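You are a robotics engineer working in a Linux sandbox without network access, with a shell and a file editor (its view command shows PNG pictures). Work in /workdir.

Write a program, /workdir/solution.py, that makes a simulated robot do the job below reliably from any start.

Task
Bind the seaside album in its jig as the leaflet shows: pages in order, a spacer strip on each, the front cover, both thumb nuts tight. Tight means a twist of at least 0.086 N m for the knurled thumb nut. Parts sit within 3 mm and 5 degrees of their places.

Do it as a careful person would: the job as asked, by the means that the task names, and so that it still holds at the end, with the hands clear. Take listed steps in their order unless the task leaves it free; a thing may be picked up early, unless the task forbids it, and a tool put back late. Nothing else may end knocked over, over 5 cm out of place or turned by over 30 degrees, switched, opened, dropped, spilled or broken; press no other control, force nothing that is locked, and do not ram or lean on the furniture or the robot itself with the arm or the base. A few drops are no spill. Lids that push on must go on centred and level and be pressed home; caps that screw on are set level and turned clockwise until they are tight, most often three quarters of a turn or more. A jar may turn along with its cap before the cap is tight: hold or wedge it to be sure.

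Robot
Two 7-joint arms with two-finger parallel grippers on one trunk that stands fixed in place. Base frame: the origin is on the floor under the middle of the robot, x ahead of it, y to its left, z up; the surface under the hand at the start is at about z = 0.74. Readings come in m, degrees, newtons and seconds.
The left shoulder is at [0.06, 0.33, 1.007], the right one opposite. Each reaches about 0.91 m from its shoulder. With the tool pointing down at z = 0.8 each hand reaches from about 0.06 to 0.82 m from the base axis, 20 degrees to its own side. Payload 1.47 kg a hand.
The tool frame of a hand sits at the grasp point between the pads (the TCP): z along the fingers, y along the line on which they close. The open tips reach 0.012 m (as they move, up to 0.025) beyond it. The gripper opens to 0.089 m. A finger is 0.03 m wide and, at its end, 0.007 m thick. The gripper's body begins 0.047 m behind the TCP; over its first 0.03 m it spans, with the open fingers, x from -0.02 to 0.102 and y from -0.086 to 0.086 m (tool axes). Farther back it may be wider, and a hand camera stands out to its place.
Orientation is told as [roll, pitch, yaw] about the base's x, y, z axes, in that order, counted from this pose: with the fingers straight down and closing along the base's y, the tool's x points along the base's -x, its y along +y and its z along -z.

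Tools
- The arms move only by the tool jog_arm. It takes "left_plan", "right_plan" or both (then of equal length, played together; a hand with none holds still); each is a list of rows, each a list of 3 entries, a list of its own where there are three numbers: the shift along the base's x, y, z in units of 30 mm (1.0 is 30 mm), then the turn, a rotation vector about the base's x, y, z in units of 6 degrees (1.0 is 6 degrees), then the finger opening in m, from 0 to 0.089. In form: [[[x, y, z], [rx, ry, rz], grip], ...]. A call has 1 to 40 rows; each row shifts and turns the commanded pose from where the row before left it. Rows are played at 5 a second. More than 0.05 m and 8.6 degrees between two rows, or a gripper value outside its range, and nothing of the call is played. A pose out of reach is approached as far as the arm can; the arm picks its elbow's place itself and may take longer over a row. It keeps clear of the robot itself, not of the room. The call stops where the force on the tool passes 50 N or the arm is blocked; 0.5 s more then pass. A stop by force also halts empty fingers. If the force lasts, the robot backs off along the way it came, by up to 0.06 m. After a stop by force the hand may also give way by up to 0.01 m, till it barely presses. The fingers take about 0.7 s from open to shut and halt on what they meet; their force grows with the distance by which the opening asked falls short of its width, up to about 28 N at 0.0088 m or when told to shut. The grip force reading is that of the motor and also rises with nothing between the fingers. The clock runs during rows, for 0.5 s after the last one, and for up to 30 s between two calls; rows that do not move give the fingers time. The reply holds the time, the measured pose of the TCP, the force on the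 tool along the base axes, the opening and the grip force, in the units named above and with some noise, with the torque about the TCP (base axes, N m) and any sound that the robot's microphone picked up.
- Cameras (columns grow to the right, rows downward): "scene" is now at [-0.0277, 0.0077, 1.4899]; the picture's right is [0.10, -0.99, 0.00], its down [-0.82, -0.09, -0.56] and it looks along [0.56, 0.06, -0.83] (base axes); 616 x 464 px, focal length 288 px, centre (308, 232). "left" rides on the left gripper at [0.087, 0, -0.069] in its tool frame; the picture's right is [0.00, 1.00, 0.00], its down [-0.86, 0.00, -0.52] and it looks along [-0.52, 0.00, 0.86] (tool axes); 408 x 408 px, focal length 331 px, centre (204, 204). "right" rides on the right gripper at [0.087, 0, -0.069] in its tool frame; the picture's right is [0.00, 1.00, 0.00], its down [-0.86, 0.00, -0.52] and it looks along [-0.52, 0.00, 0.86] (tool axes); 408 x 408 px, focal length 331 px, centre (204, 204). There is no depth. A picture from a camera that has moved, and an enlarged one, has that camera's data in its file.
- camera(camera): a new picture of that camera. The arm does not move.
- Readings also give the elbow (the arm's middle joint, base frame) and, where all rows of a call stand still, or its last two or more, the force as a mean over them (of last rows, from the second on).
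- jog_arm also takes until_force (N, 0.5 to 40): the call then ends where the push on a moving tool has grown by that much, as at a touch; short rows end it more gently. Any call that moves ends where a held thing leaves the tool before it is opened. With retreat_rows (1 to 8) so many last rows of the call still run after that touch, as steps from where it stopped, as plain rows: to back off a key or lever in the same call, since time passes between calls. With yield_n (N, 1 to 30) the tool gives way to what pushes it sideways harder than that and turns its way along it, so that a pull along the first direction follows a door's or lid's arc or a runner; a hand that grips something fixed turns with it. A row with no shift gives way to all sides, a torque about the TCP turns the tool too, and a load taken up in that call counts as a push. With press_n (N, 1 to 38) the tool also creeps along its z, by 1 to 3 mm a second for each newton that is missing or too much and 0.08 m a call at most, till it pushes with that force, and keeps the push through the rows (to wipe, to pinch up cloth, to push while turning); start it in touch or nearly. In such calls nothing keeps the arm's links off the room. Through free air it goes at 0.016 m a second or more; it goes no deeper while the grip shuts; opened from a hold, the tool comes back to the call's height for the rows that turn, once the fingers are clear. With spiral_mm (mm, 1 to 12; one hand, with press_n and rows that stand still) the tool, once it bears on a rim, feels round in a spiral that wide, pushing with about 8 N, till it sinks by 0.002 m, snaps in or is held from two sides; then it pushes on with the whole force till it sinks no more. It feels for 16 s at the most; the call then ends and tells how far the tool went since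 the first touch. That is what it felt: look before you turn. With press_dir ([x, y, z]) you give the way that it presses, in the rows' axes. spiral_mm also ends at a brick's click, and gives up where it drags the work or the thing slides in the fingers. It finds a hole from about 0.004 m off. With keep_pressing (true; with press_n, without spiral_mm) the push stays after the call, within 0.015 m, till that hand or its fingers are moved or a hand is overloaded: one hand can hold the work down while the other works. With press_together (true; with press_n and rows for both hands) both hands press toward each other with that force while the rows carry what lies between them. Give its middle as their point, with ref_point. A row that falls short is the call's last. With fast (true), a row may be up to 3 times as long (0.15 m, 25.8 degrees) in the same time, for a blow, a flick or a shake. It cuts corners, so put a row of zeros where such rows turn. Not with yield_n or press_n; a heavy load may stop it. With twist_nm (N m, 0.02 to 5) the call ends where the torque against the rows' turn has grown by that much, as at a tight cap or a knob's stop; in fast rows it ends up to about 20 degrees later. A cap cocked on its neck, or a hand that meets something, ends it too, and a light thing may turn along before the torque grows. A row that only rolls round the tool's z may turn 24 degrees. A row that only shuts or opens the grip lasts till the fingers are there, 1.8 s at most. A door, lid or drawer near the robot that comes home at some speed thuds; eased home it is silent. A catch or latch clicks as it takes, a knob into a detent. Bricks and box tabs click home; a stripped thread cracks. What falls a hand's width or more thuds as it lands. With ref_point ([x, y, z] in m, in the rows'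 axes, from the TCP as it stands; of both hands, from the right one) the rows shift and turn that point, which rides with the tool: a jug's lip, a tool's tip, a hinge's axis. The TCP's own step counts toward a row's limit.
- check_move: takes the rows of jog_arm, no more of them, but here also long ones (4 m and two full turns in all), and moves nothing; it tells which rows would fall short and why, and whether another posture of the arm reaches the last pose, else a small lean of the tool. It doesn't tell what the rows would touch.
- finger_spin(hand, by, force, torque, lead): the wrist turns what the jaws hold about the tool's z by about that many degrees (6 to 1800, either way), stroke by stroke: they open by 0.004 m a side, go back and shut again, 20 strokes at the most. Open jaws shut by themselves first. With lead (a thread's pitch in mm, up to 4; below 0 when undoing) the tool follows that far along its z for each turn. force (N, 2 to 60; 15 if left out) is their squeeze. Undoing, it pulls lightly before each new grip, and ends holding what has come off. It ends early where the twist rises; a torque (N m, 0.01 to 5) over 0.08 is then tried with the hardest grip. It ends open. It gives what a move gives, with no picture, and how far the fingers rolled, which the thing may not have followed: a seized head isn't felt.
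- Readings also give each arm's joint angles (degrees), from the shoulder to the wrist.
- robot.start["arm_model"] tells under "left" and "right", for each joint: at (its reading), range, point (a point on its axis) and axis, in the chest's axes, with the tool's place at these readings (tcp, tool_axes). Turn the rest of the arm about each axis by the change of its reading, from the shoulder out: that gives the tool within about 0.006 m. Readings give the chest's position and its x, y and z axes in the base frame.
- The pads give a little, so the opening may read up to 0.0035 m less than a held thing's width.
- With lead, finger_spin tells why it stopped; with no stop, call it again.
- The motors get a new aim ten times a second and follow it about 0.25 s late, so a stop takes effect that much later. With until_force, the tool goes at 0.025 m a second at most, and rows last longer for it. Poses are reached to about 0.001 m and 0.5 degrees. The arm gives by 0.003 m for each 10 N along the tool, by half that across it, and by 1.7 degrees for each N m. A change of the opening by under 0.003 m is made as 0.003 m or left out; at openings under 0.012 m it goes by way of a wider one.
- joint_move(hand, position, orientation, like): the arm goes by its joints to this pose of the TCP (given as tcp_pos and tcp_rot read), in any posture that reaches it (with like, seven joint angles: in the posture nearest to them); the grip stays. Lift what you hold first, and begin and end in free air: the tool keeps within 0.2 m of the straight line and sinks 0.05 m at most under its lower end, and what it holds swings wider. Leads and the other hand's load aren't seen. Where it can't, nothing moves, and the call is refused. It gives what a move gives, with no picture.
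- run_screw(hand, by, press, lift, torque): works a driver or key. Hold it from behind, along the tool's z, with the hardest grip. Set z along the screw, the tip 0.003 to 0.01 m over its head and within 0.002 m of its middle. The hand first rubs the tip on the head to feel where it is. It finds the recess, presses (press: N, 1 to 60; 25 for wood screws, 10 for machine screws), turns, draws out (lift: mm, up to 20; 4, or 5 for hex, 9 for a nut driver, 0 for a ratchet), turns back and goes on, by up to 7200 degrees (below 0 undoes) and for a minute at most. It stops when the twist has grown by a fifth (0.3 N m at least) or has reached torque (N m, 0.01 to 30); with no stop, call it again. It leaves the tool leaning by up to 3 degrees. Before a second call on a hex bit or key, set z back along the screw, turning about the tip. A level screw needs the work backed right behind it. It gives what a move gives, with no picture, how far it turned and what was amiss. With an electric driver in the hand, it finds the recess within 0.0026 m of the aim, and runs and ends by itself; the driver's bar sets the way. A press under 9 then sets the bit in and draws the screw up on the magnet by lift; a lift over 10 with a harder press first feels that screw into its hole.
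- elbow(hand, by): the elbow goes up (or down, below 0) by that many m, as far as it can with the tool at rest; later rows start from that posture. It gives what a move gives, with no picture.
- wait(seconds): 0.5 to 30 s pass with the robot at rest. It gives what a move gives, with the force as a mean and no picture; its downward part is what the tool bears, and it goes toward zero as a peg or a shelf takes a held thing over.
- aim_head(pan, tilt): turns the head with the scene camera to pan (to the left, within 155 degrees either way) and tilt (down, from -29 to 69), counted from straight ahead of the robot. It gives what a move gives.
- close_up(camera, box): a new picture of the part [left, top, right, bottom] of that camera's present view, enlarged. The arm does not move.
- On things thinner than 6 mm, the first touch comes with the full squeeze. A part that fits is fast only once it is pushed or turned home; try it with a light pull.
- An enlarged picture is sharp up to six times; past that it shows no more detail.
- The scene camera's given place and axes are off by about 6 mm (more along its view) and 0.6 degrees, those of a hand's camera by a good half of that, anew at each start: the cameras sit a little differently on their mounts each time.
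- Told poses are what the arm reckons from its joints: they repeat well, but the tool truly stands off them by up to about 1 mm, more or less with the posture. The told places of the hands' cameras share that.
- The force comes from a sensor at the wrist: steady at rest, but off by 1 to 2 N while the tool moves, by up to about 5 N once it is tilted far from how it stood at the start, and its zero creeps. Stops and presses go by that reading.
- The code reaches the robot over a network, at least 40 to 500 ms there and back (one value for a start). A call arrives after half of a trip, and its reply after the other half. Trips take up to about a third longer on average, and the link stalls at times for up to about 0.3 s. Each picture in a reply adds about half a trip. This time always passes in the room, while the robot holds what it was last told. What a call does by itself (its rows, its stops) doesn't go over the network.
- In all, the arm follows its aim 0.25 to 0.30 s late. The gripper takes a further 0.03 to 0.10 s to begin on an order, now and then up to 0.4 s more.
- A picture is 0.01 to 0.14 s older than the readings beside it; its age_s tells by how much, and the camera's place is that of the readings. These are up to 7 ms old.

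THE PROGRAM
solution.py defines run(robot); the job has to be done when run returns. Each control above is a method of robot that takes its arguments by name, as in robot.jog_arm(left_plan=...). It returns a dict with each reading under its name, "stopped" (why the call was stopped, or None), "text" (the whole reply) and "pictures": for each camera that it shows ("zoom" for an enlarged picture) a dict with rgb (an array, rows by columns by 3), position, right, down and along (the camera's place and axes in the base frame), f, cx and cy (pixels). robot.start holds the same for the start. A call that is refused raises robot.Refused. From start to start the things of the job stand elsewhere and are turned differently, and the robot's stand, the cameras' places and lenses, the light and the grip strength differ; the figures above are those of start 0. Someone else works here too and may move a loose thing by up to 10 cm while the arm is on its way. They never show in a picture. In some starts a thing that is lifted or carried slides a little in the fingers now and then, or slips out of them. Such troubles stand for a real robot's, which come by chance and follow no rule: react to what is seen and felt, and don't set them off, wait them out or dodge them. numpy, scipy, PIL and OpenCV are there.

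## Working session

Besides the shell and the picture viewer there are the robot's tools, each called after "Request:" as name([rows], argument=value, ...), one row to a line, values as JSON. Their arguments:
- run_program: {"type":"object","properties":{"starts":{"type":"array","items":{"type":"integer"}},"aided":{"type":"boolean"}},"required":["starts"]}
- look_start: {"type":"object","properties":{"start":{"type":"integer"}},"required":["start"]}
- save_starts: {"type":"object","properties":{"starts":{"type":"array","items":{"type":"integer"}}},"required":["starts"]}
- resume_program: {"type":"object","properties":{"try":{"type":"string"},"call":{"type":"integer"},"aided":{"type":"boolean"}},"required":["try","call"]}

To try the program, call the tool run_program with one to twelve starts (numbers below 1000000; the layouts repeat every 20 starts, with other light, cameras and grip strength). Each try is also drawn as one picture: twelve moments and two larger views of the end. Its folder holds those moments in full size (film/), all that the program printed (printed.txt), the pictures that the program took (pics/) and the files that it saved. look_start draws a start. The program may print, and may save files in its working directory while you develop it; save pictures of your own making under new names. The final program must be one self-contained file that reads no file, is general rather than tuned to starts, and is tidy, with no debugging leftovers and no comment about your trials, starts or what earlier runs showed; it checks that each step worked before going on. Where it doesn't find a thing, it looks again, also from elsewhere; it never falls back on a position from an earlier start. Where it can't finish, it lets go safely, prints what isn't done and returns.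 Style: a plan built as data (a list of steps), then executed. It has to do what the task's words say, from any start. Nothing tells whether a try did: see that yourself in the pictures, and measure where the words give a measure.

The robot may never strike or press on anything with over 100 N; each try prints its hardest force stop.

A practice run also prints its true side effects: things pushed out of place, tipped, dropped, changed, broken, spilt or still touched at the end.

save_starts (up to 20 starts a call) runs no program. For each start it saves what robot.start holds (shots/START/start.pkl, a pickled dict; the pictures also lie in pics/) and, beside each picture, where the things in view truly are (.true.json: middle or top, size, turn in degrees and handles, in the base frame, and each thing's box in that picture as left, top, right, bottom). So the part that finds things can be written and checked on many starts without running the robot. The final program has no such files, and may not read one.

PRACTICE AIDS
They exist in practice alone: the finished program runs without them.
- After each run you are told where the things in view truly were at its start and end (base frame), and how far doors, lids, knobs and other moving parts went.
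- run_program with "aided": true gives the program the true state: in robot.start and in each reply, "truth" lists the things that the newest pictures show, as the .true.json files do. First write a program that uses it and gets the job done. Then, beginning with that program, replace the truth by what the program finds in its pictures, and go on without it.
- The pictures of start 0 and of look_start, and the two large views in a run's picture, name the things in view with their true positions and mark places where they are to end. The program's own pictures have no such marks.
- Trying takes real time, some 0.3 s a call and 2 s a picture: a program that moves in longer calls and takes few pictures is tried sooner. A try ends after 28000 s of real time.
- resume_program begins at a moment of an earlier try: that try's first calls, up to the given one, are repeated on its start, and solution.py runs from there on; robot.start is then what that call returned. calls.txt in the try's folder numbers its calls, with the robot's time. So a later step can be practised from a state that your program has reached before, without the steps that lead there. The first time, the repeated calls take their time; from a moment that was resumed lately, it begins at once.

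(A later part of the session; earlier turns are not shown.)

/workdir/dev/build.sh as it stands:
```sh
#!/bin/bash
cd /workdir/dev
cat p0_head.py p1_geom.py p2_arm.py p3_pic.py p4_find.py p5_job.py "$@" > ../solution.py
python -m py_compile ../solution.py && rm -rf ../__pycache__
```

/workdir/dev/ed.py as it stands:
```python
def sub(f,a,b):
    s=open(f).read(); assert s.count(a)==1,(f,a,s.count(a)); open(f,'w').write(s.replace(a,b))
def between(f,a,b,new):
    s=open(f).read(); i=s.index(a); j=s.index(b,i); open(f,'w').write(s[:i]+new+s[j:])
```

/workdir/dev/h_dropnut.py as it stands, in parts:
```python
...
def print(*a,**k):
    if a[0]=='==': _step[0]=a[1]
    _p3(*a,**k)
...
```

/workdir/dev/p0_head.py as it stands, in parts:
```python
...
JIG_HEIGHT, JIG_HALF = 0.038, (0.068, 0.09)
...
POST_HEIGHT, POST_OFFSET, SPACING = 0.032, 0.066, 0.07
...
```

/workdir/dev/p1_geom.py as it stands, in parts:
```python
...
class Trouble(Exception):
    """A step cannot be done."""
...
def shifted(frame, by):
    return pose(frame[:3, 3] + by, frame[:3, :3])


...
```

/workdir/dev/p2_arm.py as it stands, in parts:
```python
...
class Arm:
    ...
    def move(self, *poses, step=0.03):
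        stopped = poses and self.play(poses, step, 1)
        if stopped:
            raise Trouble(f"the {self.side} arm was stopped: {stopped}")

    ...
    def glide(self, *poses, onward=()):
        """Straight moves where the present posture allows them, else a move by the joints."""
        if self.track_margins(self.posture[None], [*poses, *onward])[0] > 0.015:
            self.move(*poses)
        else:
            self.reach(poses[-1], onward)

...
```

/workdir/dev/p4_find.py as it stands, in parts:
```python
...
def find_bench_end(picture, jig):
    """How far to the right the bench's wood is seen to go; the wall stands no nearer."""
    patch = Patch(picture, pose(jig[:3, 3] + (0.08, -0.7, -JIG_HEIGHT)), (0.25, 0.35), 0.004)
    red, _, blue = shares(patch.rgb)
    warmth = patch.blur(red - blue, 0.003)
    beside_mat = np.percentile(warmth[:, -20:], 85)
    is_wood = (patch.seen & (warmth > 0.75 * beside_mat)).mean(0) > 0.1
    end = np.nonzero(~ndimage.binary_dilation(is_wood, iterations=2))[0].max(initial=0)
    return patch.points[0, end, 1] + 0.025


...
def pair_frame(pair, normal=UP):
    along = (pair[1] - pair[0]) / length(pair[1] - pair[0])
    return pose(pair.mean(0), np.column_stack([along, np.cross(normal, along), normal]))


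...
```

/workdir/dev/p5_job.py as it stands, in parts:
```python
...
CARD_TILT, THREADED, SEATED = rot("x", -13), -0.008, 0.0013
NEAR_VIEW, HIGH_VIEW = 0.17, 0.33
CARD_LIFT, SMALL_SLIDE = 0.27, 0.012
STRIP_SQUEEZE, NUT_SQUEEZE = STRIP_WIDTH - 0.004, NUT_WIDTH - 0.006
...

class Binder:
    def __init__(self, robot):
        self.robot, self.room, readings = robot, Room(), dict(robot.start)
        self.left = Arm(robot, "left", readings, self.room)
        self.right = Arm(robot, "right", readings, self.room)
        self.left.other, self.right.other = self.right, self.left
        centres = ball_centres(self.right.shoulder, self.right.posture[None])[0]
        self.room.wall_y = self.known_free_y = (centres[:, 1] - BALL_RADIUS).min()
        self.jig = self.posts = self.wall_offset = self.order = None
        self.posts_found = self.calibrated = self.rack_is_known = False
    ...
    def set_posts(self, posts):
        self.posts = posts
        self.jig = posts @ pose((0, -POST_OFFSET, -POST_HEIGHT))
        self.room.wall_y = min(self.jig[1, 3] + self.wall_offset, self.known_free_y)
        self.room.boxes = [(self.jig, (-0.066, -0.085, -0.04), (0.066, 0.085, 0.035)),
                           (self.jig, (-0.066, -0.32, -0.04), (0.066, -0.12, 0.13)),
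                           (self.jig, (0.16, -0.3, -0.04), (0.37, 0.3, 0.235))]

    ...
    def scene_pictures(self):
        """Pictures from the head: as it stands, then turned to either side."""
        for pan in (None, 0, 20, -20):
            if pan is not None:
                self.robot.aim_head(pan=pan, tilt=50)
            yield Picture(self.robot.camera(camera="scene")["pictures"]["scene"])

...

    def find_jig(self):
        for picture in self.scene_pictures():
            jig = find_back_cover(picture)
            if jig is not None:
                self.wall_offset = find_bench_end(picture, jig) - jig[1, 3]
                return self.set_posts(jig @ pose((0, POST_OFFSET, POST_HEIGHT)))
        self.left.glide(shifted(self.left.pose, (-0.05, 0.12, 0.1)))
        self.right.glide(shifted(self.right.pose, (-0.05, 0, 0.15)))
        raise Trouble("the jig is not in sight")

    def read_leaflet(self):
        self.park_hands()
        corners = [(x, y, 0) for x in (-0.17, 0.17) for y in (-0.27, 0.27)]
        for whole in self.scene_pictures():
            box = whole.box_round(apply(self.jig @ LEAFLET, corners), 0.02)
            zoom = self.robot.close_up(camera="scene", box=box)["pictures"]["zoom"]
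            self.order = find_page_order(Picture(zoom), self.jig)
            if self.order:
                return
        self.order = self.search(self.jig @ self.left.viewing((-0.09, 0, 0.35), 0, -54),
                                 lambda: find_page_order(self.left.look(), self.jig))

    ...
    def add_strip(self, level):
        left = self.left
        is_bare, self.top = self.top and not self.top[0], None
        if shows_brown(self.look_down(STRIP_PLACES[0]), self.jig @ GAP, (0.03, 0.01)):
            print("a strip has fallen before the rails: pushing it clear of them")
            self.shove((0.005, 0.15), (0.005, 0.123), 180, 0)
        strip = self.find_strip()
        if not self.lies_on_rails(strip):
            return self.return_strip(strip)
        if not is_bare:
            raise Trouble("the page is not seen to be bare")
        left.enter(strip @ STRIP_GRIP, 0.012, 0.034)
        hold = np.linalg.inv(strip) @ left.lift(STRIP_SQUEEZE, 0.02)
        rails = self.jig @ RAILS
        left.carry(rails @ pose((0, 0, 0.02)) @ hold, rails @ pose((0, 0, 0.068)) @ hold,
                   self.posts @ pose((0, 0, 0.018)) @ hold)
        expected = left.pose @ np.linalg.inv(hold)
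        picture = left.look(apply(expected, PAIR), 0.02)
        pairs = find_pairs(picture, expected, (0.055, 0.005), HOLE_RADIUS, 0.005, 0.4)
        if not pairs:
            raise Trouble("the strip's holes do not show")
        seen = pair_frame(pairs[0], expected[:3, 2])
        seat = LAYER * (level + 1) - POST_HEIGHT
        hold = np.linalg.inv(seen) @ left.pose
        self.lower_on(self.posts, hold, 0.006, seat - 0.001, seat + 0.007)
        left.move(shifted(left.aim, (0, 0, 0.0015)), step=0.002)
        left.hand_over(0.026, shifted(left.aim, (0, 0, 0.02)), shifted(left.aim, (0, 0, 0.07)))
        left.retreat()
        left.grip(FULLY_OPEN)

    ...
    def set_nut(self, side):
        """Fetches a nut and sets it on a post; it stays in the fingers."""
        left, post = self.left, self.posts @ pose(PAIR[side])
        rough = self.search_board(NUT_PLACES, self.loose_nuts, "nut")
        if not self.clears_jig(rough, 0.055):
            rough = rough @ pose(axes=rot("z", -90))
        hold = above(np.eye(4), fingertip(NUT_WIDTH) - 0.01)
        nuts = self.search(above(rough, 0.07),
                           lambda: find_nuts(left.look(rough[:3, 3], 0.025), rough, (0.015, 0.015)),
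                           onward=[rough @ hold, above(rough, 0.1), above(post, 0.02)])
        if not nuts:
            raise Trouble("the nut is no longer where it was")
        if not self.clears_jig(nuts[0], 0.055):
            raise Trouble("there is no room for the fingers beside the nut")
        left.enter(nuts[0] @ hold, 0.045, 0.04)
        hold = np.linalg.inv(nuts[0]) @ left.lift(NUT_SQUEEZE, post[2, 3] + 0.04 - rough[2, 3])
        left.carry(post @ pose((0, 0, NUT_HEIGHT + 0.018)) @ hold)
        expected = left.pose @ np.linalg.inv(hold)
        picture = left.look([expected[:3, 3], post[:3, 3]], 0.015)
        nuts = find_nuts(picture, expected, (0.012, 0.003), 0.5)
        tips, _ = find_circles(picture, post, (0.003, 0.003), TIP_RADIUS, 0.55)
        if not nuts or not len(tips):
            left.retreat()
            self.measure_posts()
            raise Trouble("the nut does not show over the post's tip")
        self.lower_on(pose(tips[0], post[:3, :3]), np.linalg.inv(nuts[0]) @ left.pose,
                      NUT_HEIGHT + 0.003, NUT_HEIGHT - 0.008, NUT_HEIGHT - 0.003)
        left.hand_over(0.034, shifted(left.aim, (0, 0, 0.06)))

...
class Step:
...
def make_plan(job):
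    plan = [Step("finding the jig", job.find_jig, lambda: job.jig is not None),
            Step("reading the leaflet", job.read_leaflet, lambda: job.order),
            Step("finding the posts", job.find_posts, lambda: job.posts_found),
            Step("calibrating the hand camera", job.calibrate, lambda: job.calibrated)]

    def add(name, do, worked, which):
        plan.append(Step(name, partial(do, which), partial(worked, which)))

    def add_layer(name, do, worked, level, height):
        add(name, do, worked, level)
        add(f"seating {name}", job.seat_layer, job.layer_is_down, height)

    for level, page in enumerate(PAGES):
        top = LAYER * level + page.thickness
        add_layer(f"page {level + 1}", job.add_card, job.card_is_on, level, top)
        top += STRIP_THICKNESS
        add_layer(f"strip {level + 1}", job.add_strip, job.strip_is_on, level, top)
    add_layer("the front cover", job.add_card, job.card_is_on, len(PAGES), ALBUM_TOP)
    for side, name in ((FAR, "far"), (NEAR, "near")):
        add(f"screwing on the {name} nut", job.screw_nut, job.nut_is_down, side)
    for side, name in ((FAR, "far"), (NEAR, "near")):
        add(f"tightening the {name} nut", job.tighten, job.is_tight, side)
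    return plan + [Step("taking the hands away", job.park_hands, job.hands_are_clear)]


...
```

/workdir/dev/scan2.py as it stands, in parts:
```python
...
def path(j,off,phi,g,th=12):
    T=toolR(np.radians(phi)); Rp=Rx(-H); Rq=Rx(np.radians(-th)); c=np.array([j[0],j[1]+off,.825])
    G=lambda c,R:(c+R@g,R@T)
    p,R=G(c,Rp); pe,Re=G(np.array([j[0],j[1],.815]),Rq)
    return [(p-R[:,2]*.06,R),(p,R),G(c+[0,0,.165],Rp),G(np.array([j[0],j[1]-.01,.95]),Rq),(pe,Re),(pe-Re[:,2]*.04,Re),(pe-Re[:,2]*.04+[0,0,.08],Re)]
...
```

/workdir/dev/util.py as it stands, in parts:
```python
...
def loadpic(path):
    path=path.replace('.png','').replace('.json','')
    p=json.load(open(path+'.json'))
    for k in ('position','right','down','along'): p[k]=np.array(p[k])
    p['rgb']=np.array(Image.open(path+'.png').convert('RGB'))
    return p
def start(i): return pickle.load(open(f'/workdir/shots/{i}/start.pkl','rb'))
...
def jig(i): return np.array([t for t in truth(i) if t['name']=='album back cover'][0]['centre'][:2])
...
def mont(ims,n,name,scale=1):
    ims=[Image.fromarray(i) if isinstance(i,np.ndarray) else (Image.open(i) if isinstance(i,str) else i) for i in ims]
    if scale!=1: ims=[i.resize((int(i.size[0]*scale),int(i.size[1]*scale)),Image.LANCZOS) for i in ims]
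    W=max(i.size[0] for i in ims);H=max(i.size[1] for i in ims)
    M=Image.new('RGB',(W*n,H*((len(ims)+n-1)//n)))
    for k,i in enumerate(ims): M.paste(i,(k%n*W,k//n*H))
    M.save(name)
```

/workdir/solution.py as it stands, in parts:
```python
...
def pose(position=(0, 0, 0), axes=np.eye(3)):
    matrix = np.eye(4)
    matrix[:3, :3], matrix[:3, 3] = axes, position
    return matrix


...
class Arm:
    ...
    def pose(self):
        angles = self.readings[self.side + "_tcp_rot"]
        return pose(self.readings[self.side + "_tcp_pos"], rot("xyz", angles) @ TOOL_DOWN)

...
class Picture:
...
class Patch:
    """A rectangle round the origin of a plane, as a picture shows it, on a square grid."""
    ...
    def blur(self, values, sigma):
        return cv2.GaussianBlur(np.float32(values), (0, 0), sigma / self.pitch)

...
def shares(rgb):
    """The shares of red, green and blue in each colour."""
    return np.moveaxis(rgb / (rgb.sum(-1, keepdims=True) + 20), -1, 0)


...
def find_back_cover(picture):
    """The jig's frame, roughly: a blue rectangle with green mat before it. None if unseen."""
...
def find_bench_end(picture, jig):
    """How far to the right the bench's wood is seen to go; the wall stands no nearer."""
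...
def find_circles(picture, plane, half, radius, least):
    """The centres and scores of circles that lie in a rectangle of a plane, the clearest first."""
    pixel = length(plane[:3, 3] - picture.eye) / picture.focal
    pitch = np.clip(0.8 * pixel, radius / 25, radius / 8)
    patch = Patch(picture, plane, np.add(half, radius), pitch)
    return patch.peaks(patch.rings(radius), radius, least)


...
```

View /workdir/view/a.png

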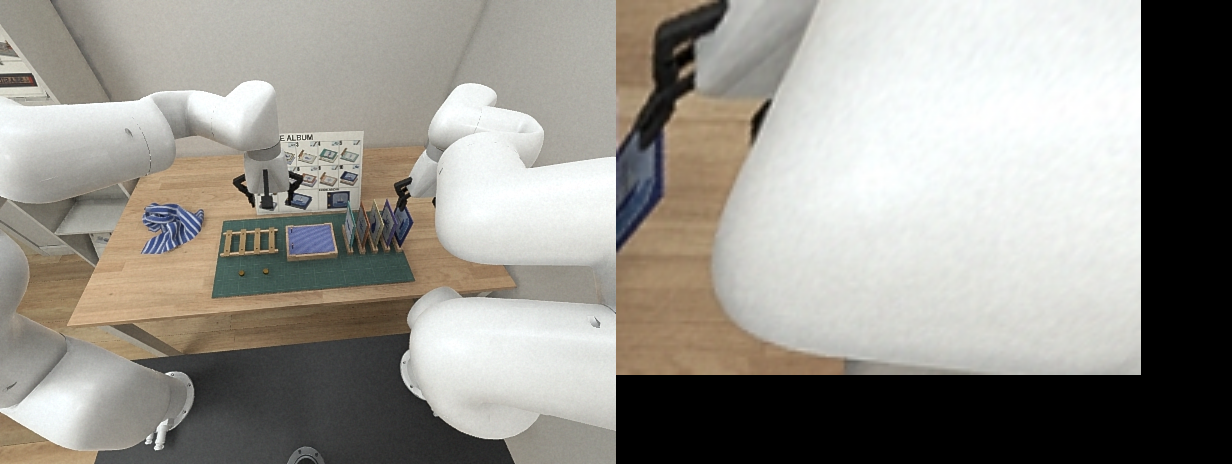

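```bash
cd /workdir/dev; python3 - <<'E'
from util import *
d='/workdir/runs/054_start6001/pics/'
import glob
fs=sorted(glob.glob(d+'*.png')); sel=[f for f in fs if 380<=int(f.split('/')[-1][:3])<=490]
print([f.split('/')[-1] for f in sel])
mont(sel[:16],4,'/workdir/view/a.png',0.75)
E
ls ../shots | sort -n | tr '\n' ' '; cat t9.py | head -60
```

```text
['380_zoom.png', '382_zoom.png', '392_zoom.png', '404_left.png', '406_zoom.png', '414_zoom.png', '426_zoom.png', '428_zoom.png', '430_zoom.png', '434_left.png', '436_zoom.png', '444_zoom.png', '456_zoom.png', '465_left.png', '468_left.png', '471_left.png', '474_zoom.png', '476_zoom.png', '478_zoom.png', '480_zoom.png', '482_zoom.png', '484_zoom.png', '487_left.png', '490_left.png']
0 1 2 3 4 5 6 7 8 9 10 11 12 13 14 15 16 17 18 19 2000 2001 2002 2003 2004 2005 2006 2007 2008 2009 2010 2011 2012 2013 2014 2015 2016 2017 2018 2019 2020 2021 2022 2023 2024 2025 2026 2027 2028 2029 2030 2031 2032 2033 2034 2035 2036 2037 2038 2039 exec(open('t6.py').read().split('for i in (13')[0])
import sys
def grip(card,tilt,out):
    axes = rot("z", -tilt) @ np.array([[-1, 0, 0], [0, 0, 1], [0, 1, 0]])
    return pose((-card.width / 2 - out, 0.091 - card.length / 2 - POST_OFFSET, -card.thickness / 2), axes)
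for tilt,out in ((24,.003),(28,.0),(32,-.003)):
  print(tilt,out)
  for J in [(.4,y) for y in (-.02,.03,.08)]+[(.45,.08),(.55,.13),(.65,.03)]:
    m=Mock(S,13); b=Binder(m); b.wall_offset=-.64; b.known_free_y=0; b.set_posts(pose((J[0],J[1]+.066,.81))); L,R=b.left,b.right
    b.park_hands(); L.glide(b.watching()); L.glide(b.watching(.33)); row=[]
    for k in range(5):
        card=COVER if k==4 else PAGES[0]; hold=grip(card,tilt,out); standing = pose((0, card.thickness / 2, card.length / 2 - POST_OFFSET), rot("x", -90))
        grasp=b.jig@pose((0,-.134-.044*k,MAT))@standing@hold
        before, lifted = grasp @ pose((0, 0, -0.04)), shifted(grasp, (0, 0, .27))
        carry = [b.card_at(.16) @ pose((0, -.015, 0)) @ hold, b.card_at(0.016) @ hold]
        end=b.card_at(-.008) @ hold; onward=[before, grasp, lifted, *carry, end,shifted(end,(-.033,-.016,0))]; goal=shifted(before, (0, 0, 0.1))
        P=postures_for(R.shoulder,goal); Q=P[R.margins(P,True)>.005]; tm=R.track_margins(Q,onward); row.append(f'{(tm>.005).sum():3d} {tm.max():.3f}')
    print(J,' | '.join(row))
```

View /workdir/view/a.png

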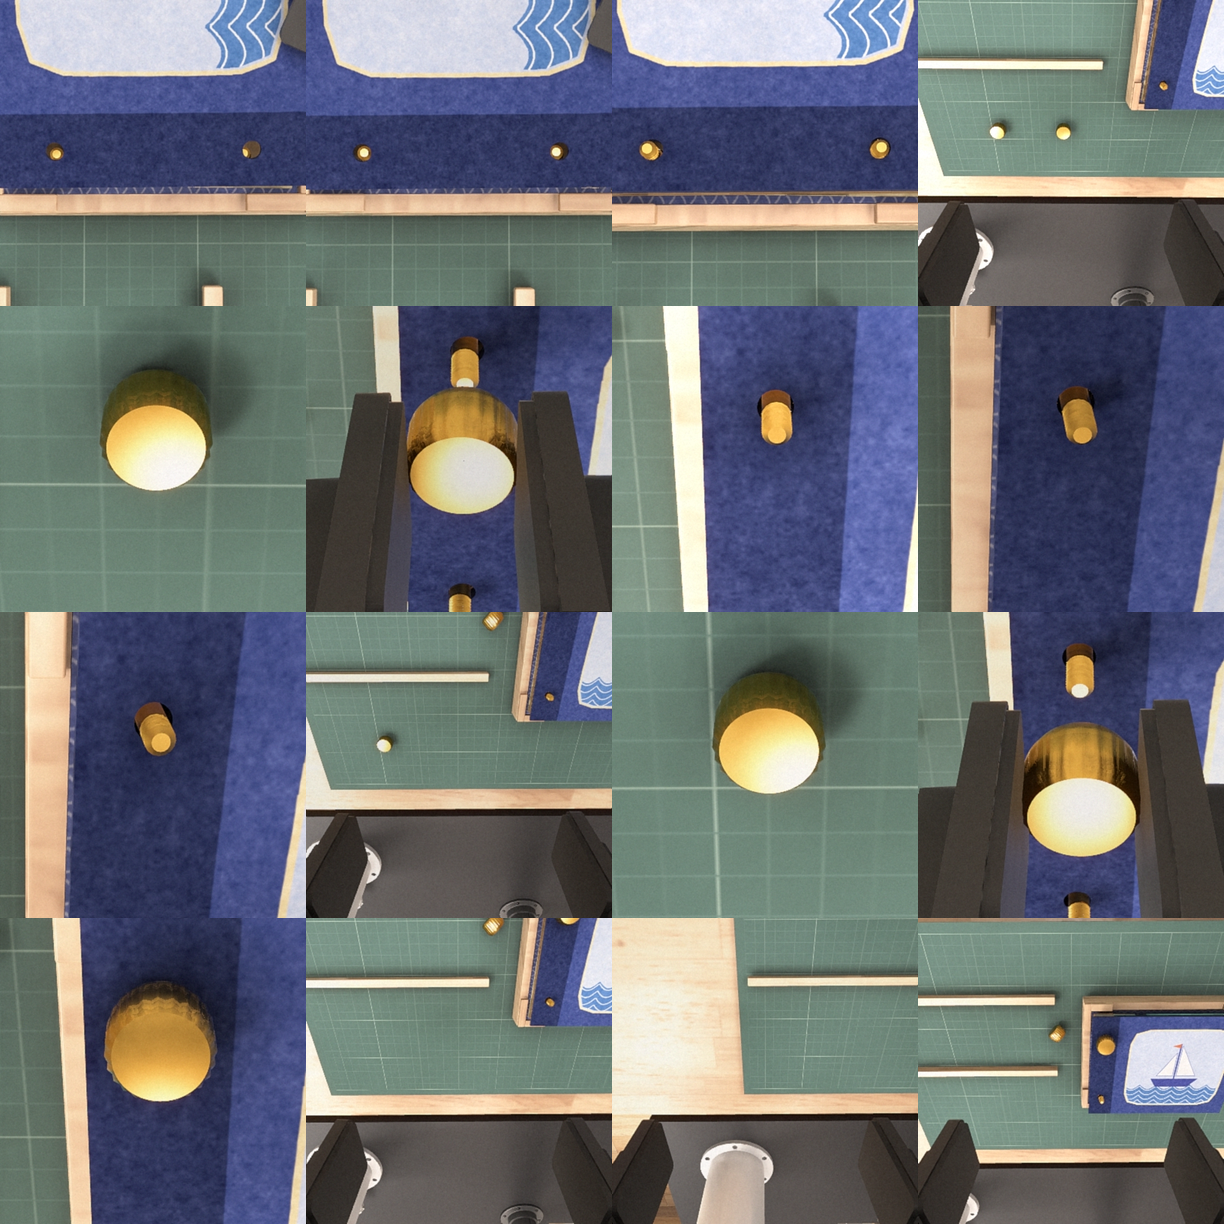

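```bash
cd /workdir/dev; sed -n 360,374p ../runs/054_start6001/calls.txt | tr '\n' ';'; echo; cat ../runs/054_start6001/pics/414_zoom.json | head -c 700; echo; python3 -B - <<'E'
import sys; sys.path.insert(0,'/workdir')
from util import *
import solution as S
np.set_printoptions(precision=4,suppress=True)
ims=[]
for n in (414,444):
    p=loadpic(f'/workdir/runs/054_start6001/pics/{n}_zoom'); P=S.Picture(p); print(n,P.eye)
    post=S.pose((.4355,.0475,.810))
    t,s=S.find_circles(P,post,(.006,.006),S.TIP_RADIUS,.3); print(' tips',t[:4],s[:4])
    for dz in (-6,-4,-2,0,2,4):
        pl=S.pose((.4355,.0475,.810+.031+dz/1e3)); c,s=S.find_circles(P,pl,(.012,.006),S.NUT_TOP_RADIUS,.3); print('  ',dz,c[:1],s[:1])
    ims.append(p['rgb'])
mont(ims,2,'/workdir/view/a.png',1.5)
E
```

```text
360 608.6 s jog_arm;361 609.6 s jog_arm;362 613.4 s jog_arm;363 615.2 s jog_arm;364 616.8 s jog_arm;365 618.2 s jog_arm;366 620.5 s jog_arm;367 620.5 s close_up;368 622.4 s jog_arm;369 623.4 s jog_arm;370 624.4 s jog_arm;371 625.7 s jog_arm;372 636.3 s jog_arm;373 657.8 s finger_spin;374 659.1 s jog_arm;
{"position": [0.5214, 0.0489, 0.9245], "right": [0.0249, -0.9997, -0.0042], "down": [-0.8539, -0.0234, 0.5199], "along": [-0.5198, -0.0093, -0.8543], "f": 1037.5, "cx": 207.1, "cy": -6.3, "age_s": 0.032}
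414 [0.5214 0.0489 0.9245]
 tips [[0.4338 0.0465 0.81  ]
 [0.4401 0.0463 0.81  ]
 [0.4298 0.0425 0.81  ]] [0.5832 0.4305 0.3421]
   -6 [[0.4348 0.0469 0.835 ]] [0.9065]
   -4 [[0.4367 0.047  0.837 ]] [0.922]
   -2 [[0.4386 0.047  0.839 ]] [0.8921]
   0 [[0.4405 0.0471 0.841 ]] [0.8177]
   2 [[0.4424 0.0471 0.843 ]] [0.6755]
   4 [[0.4447 0.0461 0.845 ]] [0.5624]
444 [0.5206 0.0464 0.9252]
 tips [[0.4339 0.0456 0.81  ]
 [0.4403 0.0453 0.81  ]] [0.9404 0.3938]
   -6 [[0.428  0.0452 0.835 ]] [0.798]
   -4 [[0.4299 0.0453 0.837 ]] [0.8071]
   -2 [[0.4315 0.0453 0.839 ]] [0.827]
   0 [[0.4333 0.0454 0.841 ]] [0.8926]
   2 [[0.4353 0.0454 0.843 ]] [0.9404]
   4 [[0.4374 0.0455 0.845 ]] [0.9252]
```

View /workdir/view/a.png

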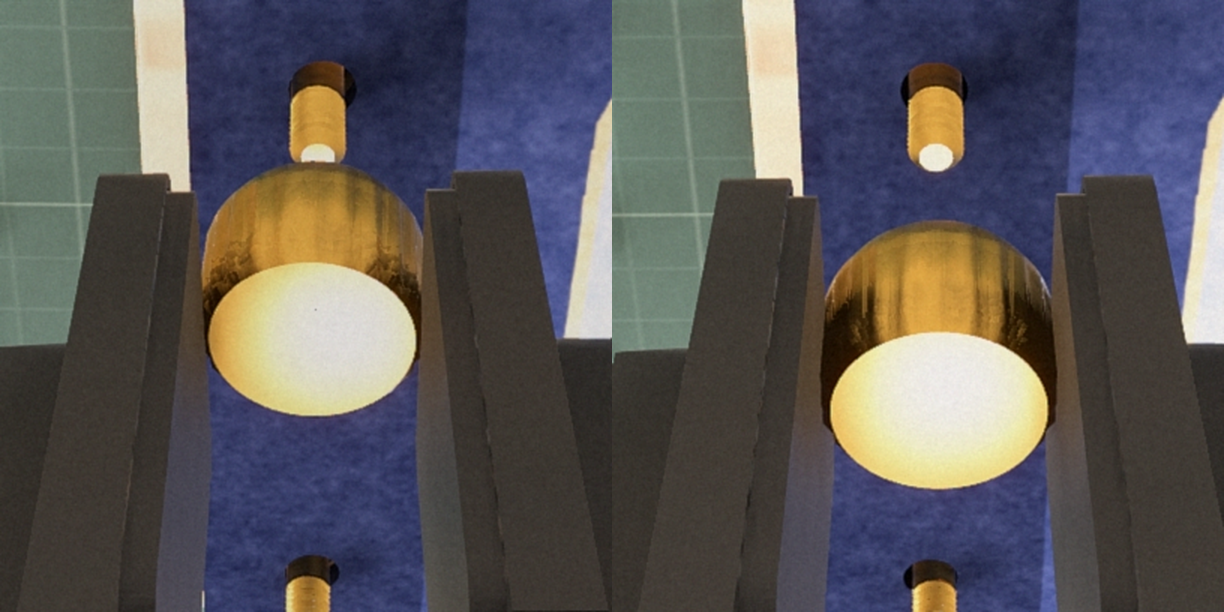

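Request:
save_starts(starts=[6018,7000,7001,7002,7003,7004,7005,7006,7007,7008,7009,7016,7018,7038,7058,7078,7098,7022,7036,7021])

```text
shots/6018: start.pkl, pics/000_scene.true.json, pics/000_right.true.json, pics/000_left.true.json
shots/7000: start.pkl, pics/000_scene.true.json, pics/000_right.true.json, pics/000_left.true.json
shots/7001: start.pkl, pics/000_scene.true.json, pics/000_right.true.json, pics/000_left.true.json
shots/7002: start.pkl, pics/000_scene.true.json, pics/000_right.true.json, pics/000_left.true.json
shots/7003: start.pkl, pics/000_scene.true.json, pics/000_right.true.json, pics/000_left.true.json
shots/7004: start.pkl, pics/000_scene.true.json, pics/000_right.true.json, pics/000_left.true.json
shots/7005: start.pkl, pics/000_scene.true.json, pics/000_right.true.json, pics/000_left.true.json
shots/7006: start.pkl, pics/000_scene.true.json, pics/000_right.true.json, pics/000_left.true.json
shots/7007: start.pkl, pics/000_scene.true.json, pics/000_right.true.json, pics/000_left.true.json
shots/7008: start.pkl, pics/000_scene.true.json, pics/000_right.true.json, pics/000_left.true.json
shots/7009: start.pkl, pics/000_scene.true.json, pics/000_right.true.json, pics/000_left.true.json
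shots/7016: start.pkl, pics/000_scene.true.json, pics/000_right.true.json, pics/000_left.true.json
shots/7018: start.pkl, pics/000_scene.true.json, pics/000_right.true.json, pics/000_left.true.json
shots/7038: start.pkl, pics/000_scene.true.json, pics/000_right.true.json, pics/000_left.true.json
shots/7058: start.pkl, pics/000_scene.true.json, pics/000_right.true.json, pics/000_left.true.json
shots/7078: start.pkl, pics/000_scene.true.json, pics/000_right.true.json, pics/000_left.true.json
shots/7098: start.pkl, pics/000_scene.true.json, pics/000_right.true.json, pics/000_left.true.json
shots/7022: start.pkl, pics/000_scene.true.json, pics/000_right.true.json, pics/000_left.true.json
shots/7036: start.pkl, pics/000_scene.true.json, pics/000_right.true.json, pics/000_left.true.json
shots/7021: start.pkl, pics/000_scene.true.json, pics/000_right.true.json, pics/000_left.true.json
```

```bash
cd /workdir/dev; python3 - <<'E'
import re,glob,numpy as np
np.set_printoptions(precision=2,suppress=True,linewidth=200)
S=[];N=[]
for f in sorted(glob.glob('/workdir/runs/0[2-5]*/log.txt')):
    for l in open(f):
        v=re.findall(r'-?\d+\.\d*(?:e-?\d+)?',l)
        if l.startswith('>> strip [') and len(v)==7: S.append(np.array(v,float))
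        if l.startswith('>> nut [') : N.append(np.array(v[:2],float))
S=np.array(S);N=np.array(N); print(len(S),len(N))
for q in (0,1,5,50,95,99,100): print(q,np.percentile(S[:,:2]*1e3,q,axis=0),np.percentile(S[:,5],q).round(2),(np.percentile(S[:,6],q)*1e3).round(1),np.percentile(N,q,axis=0))
E
sed -n '1,/for i in (13/p' t6.py
```

```text
201 61
0 [-1.4 -1.7] -1.73 67.9 [-0.93 -8.32]
1 [-1.3 -1.5] -1.22 68.6 [-0.74 -4.24]
5 [-0.9 -1.1] -0.77 69.6 [-0.5  -1.21]
50 [-0.1  0.2] -0.05 70.0 [0.01 0.14]
95 [1.  1.6] 0.55 70.4 [0.8  1.27]
99 [1.7 2. ] 0.88 70.6 [1.29 1.72]
100 [2.9 2.1] 1.44 70.9 [1.89 1.78]
exec(open('t5.py').read().split('rng=')[0])
def parts(arm,postures):
    centres = ball_centres(arm.shoulder, postures); first, second = BALL_PAIRS
    own = np.linalg.norm(centres[:, first] - centres[:, second], axis=2)-BALL_RADIUS[first] - BALL_RADIUS[second]
    theirs = ball_centres(arm.other.shoulder, arm.other.posture[None])[0]
    o=np.linalg.norm(centres[:,:,None]-theirs,axis=3)-BALL_RADIUS[:,None]-BALL_RADIUS
    ends = 0.4 * np.minimum(postures - JOINT_LOW, JOINT_HIGH - postures); g=arm.room.gaps(centres,True)
    return {k:(float(round(v.min(),3)),*(int(a) for a in np.unravel_index(v.argmin(),v.shape))) for k,v in dict(own=own,other=o,ends=ends,room=g).items()}
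for i in (13,6):
```

```bash
cd /workdir/dev; sed -n '1,/rng=/p' t5.py | head -50; cat > t20.py <<'E'
import sys,os; sys.path.insert(0,'/workdir'); sys.dont_write_bytecode=True
from util import *
import solution as S
from scipy import ndimage
def end(picture, jig, x, hx, share):
    patch = S.Patch(picture, S.pose(jig[:3, 3] + (x, -0.7, -S.JIG_HEIGHT)), (hx, 0.35), 0.004)
    red, _, blue = S.shares(patch.rgb)
    warmth = patch.blur(red - blue, 0.003)
    beside_mat = np.percentile(warmth[:, -20:], 85)
    is_wood = (patch.seen & (warmth > 0.75 * beside_mat)).mean(0) > share
    e = np.nonzero(~ndimage.binary_dilation(is_wood, iterations=2))[0].max(initial=0)
    return patch.points[0, e, 1] + 0.025
ids=sorted(map(int,os.listdir('/workdir/shots')),key=lambda i:(i%20,i))
for L in range(20):
    row=[]
    for i in [i for i in ids if i%20==L]:
        P=S.Picture(start(i)['pictures']['scene']); j=S.find_back_cover(P)
        if j is None: row.append(f'{i}:None'); continue
        y=jig(i)[1] if True else 0
        row.append(f'{i}:'+'/'.join(f'{(v-j[1,3])*1e3:.0f}' for v in (S.find_bench_end(P,j),end(P,j,.03,.3,.04))))
    print(L,np.round(j[:2,3],2),' '.join(row))
E
python3 t20.py
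```

```text
from mock import *
import time,sys
S,ns=load('p0_head.py','p1_geom.py','p2_arm.py','p3_pic.py','p4_find.py','p5_job.py'); globals().update({k:v for k,v in ns.items() if k[0]!='_'})
np.set_printoptions(precision=3,suppress=True,linewidth=200)
rng=np.random.default_rng(0)
0 [0.44 0.08] 0:-645/-645 2000:-637/-637 2020:-645/-645 7000:-649/-653
1 [ 0.39 -0.03] 1:-649/-649 2001:-645/-645 2021:-653/-653 7001:-665/-669 7021:-649/-649
2 [ 0.49 -0.04] 2:-657/-657 2002:-649/-649 2022:-645/-645 7002:-649/-649 7022:-653/-657
3 [ 0.4  -0.01] 3:-649/-649 2003:-649/-649 2023:-637/-637 7003:-649/-657
4 [ 0.4  -0.02] 4:-641/-645 2004:-645/-645 2024:-637/-641 7004:-653/-653
5 [ 0.4  -0.02] 5:-649/-649 2005:-653/-657 2025:-645/-645 7005:-661/-661
6 [0.4  0.08] 6:-649/-649 2006:-641/-645 2026:-645/-645 7006:-641/-641
7 [0.41 0.03] 7:-645/-649 2007:-661/-665 2027:-657/-657 7007:-653/-657
8 [0.4  0.07] 8:-637/-637 2008:-645/-645 2028:-645/-645 7008:-653/-653
9 [0.41 0.03] 9:-653/-653 2009:-653/-657 2029:-657/-657 7009:-665/-665
10 [0.65 0.02] 10:-661/-661 2010:-653/-653 2030:-657/-661
11 [0.56 0.12] 11:-641/-641 2011:-641/-641 2031:-657/-657
12 [0.54 0.13] 12:-645/-649 2012:-637/-637 2032:-649/-653
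13 [0.41 0.09] 13:-649/-653 2013:-641/-641 2033:-637/-637
14 [0.5  0.02] 14:-641/-641 2014:-645/-649 2034:-645/-645
15 [0.63 0.03] 15:-649/-649 2015:-649/-649 2035:-633/-633
16 [ 0.44 -0.02] 16:-653/-653 2016:-649/-649 2036:-653/-653 7016:-645/-645 7036:-645/-645
17 [0.56 0.13] 17:-641/-645 2017:-645/-645 2037:-657/-657
18 [ 0.5  -0.07] 18:-641/-641 2018:-641/-641 2038:-649/-653 6018:-541/-641 7018:-641/-641 7038:-657/-657 7058:-657/-657 7078:-649/-649 7098:-641/-645
19 [0.45 0.09] 19:-641/-645 2019:-649/-653 2039:-645/-649
```

```bash
cd /workdir/dev; python3 - <<'E'
from ed import *
sub('p4_find.py','(0.08, -0.7, -JIG_HEIGHT)), (0.25, 0.35), 0.004)','(0.03, -0.7, -JIG_HEIGHT)), (0.3, 0.35), 0.004)')
sub('p4_find.py','.mean(0) > 0.1\n    end','.mean(0) > 0.04\n    end')
between('p5_job.py','    def find_jig(self','    def read_leaflet','''    def find_jig(self):
        """Finds the jig and the room to its right. The arms may hide either, and are then moved."""
        for picture in self.scene_pictures():
            jig = find_back_cover(picture)
            if jig is not None:
                self.wall_offset = find_bench_end(picture, jig) - jig[1, 3]
                self.set_posts(jig @ pose((0, POST_OFFSET, POST_HEIGHT)))
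                if self.has_room():
                    return
        self.left.glide(shifted(self.left.pose, (-0.05, 0.12, 0.1)))
        self.right.glide(shifted(self.right.pose, (-0.05, 0.05, 0.15)))
        raise Trouble("the jig, with room to work beside it, is not in sight")

    def has_room(self):
        return self.jig is not None and self.wall_offset < -ELBOW_ROOM

''')
sub('p5_job.py','job.find_jig, lambda: job.jig is not None)','job.find_jig, job.has_room)')
sub('p5_job.py','NEAR_VIEW, HIGH_VIEW = 0.17, 0.33\n','NEAR_VIEW, HIGH_VIEW, ELBOW_ROOM = 0.17, 0.33, 0.61\n')
sub('p5_job.py','''class Binder:
''','''def check_slide(expected, seen, most):
    """To the hand's slanting camera, a part that has slid down the fingers seems to lie ahead."""
    if abs((np.linalg.inv(expected) @ seen)[0, 3]) > most:
        raise Trouble("the part has slid in the fingers")


class Binder:
''')
sub('p5_job.py','''        seen = pair_frame(pairs[0], expected[:3, 2])
''','''        seen = pair_frame(pairs[0], expected[:3, 2])
        check_slide(expected, seen, 0.003)
''')
sub('p5_job.py','''            raise Trouble("the nut does not show over the post's tip")
''','''            raise Trouble("the nut does not show over the post's tip")
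        check_slide(expected, nuts[0], 0.0018)
''')
E
cat > h_t55.py <<'E'

_fbe=find_bench_end; _n=[0]
def find_bench_end(p,j):
    _n[0]+=1; v=_fbe(p,j); print('! end',v-j[1,3])
    return v+.1 if _n[0]<=4 else v
_carry3=Arm.carry; _done3=set(); _step=['']; _plan0=make_plan
def make_plan(job):
    def tag(s):
        def do(): _step[0]=s.name; s.do()
        return Step(s.name,do,s.worked)
    return [tag(s) for s in _plan0(job)]
_lift=Arm.lift
def _l2(s,opening,height):
    if s.side=='left' and _step[0] not in _done3 and (_step[0].startswith('screwing') or _step[0]=='strip 2'):
        _done3.add(_step[0]); d={'screwing on the far nut':.005,'screwing on the near nut':.0015}.get(_step[0],.003)
        s.move(shifted(s.aim,(0,0,d)),step=.002); r=_lift(s,opening,height); print('! shallow',_step[0],d); return shifted(r,(0,0,-d))
    return _lift(s,opening,height)
Arm.lift=_l2
_cs=check_slide
def check_slide(e,s,m): print('! slide',(np.linalg.inv(e)@s)[:2,3]*1e3); _cs(e,s,m)
E
./build.sh devhook.py h_t55.py; awk 'length>100{print FILENAME": "FNR}' p[0-5]*.py
```

```text
(no output)
```

Request:
run_program(starts=[6018,6001])

```text
start 6018: the program ran to its end; ended at 1303 s after 561 calls; force stops 0; side effects: none; picture: runs/056_start6018/film.png
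truly, at the start (base frame, m): whale album page middle [0.5, -0.29, 0.825], turned 90.0 degrees; spacer strip middle [0.52, 0.07, 0.762], turned -90.0 degrees; seahorse album page middle [0.5, -0.202, 0.825], turned 90.0 degrees; spacer strip middle [0.52, 0.122, 0.762], turned -90.0 degrees; octopus album page middle [0.5, -0.334, 0.825], turned 90.0 degrees; spacer strip middle [0.52, 0.174, 0.762], turned -90.0 degrees; compass album page middle [0.5, -0.246, 0.825], turned 90.0 degrees; spacer strip middle [0.52, 0.226, 0.762], turned -90.0 degrees; album front cover middle [0.5, -0.381, 0.828], turned -3.0 degrees; knurled thumb nut middle [0.395, 0.09, 0.755], turned 90.0 degrees; knurled thumb nut middle [0.395, 0.17, 0.755], turned 90.0 degrees; album back cover middle [0.5, -0.07, 0.792], turned -90.0 degrees; album project board middle [0.48, -0.07, 0.76], turned -90.0 degrees; album leaflet middle [0.756, -0.081, 0.873], turned -91.0 degrees
truly, at the end (base frame, m): whale album page middle [0.498, -0.069, 0.78], turned -91.0 degrees; spacer strip middle [0.499, -0.003, 0.781], turned -89.0 degrees; seahorse album page middle [0.498, -0.069, 0.785], turned -91.0 degrees; spacer strip middle [0.499, -0.003, 0.786], turned -91.0 degrees; octopus album page middle [0.499, -0.069, 0.79], turned -90.0 degrees; album front cover middle [0.5, -0.07, 0.799], turned -90.0 degrees; knurled thumb nut middle [0.534, -0.003, 0.807], turned 88.0 degrees; knurled thumb nut middle [0.464, -0.003, 0.807], turned 88.0 degrees; cotton cloth middle [0.648, 0.469, 0.759], its own corners [[0.719, 0.581, 0.755], [0.623, 0.545, 0.741], [0.514, 0.537, 0.741], [0.694, 0.363, 0.741]], 31% lying open; album back cover middle [0.499, -0.069, 0.792], turned -90.0 degrees; album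 project board middle [0.48, -0.07, 0.76], turned -90.0 degrees
! end -0.6409999999999999
! end -0.6409999999999999
! end -0.6089999999999999
! end -0.6369999999999999
finding the jig: the jig, with room to work beside it, is not in sight
! end -0.6249999999999999
whale page: it has slid in the fingers; gripping it anew
! slide [1.6884 0.8644]
! shallow strip 2 0.003
! slide [3.4298 1.0545]
strip 2: the part has slid in the fingers
! slide [0.4869 1.4102]
! slide [-0.4062  1.988 ]
! slide [0.7137 0.3855]
! shallow screwing on the far nut 0.005
! slide [5.2804 0.504 ]
screwing on the far nut: the part has slid in the fingers
! slide [0.6743 0.725 ]
! shallow screwing on the near nut 0.0015
! slide [1.8239 1.8025]
screwing on the near nut: the part has slid in the fingers
! slide [1.1256 1.2797]
The album is bound; its nuts bore twists of 0.130 and 0.140 N m.
cpu 21.1

start 6001: the program ran to its end; ended at 1128 s after 522 calls; force stops 0; side effects: none; picture: runs/056_start6001/film.png
truly, at the start (base frame, m): whale album page middle [0.4, -0.24, 0.825], turned 90.0 degrees; spacer strip middle [0.42, 0.12, 0.762], turned -90.0 degrees; seahorse album page middle [0.4, -0.152, 0.825], turned 90.0 degrees; spacer strip middle [0.42, 0.172, 0.762], turned -90.0 degrees; octopus album page middle [0.4, -0.284, 0.825], turned 90.0 degrees; spacer strip middle [0.42, 0.224, 0.762], turned -90.0 degrees; compass album page middle [0.4, -0.196, 0.825], turned 90.0 degrees; spacer strip middle [0.42, 0.276, 0.762], turned -90.0 degrees; album front cover middle [0.4, -0.331, 0.828], turned -3.0 degrees; knurled thumb nut middle [0.295, 0.14, 0.755], turned 90.0 degrees; knurled thumb nut middle [0.295, 0.22, 0.755], turned 90.0 degrees; album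 back cover middle [0.4, -0.02, 0.792], turned -90.0 degrees; album leaflet middle [0.655, -0.036, 0.873], turned -89.0 degrees; album project board middle [0.38, -0.02, 0.76], turned -90.0 degrees
truly, at the end (base frame, m): whale album page middle [0.398, -0.02, 0.78], turned -91.0 degrees; spacer strip middle [0.4, 0.046, 0.781], turned -91.0 degrees; seahorse album page middle [0.4, -0.02, 0.785], turned -91.0 degrees; spacer strip middle [0.4, 0.046, 0.786], turned -90.0 degrees; octopus album page middle [0.4, -0.02, 0.79], turned -91.0 degrees; album front cover middle [0.4, -0.02, 0.799], turned -90.0 degrees; knurled thumb nut middle [0.435, 0.046, 0.807], turned 80.0 degrees; knurled thumb nut middle [0.365, 0.046, 0.807], turned 79.0 degrees; cotton cloth middle [0.548, 0.519, 0.759], its own corners [[0.619, 0.631, 0.755], [0.523, 0.595, 0.741], [0.414, 0.587, 0.741], [0.594, 0.413, 0.741]], 31% lying open; album back cover middle [0.4, -0.02, 0.792], turned -90.0 degrees; album project board middle [0.38, -0.02, 0.76], turned -90.0 degrees
! end -0.6449999999999999
! end -0.6449999999999999
! end -0.6409999999999999
! end -0.6449999999999999
finding the jig: the jig, with room to work beside it, is not in sight
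! end -0.6449999999999999
! slide [ 0.7515 -0.3979]
! shallow strip 2 0.003
! slide [2.9825 0.7493]
! slide [-0.1088  0.2761]
! slide [0.446  0.8769]
! shallow screwing on the far nut 0.005
! slide [ 5.2651 -0.2553]
screwing on the far nut: the part has slid in the fingers
! slide [0.3006 0.4777]
! shallow screwing on the near nut 0.0015
! slide [ 2.1683 -0.2947]
screwing on the near nut: the part has slid in the fingers
! slide [0.88   0.0994]
The album is bound; its nuts bore twists of 0.173 and 0.173 N m.
cpu 22.0
```

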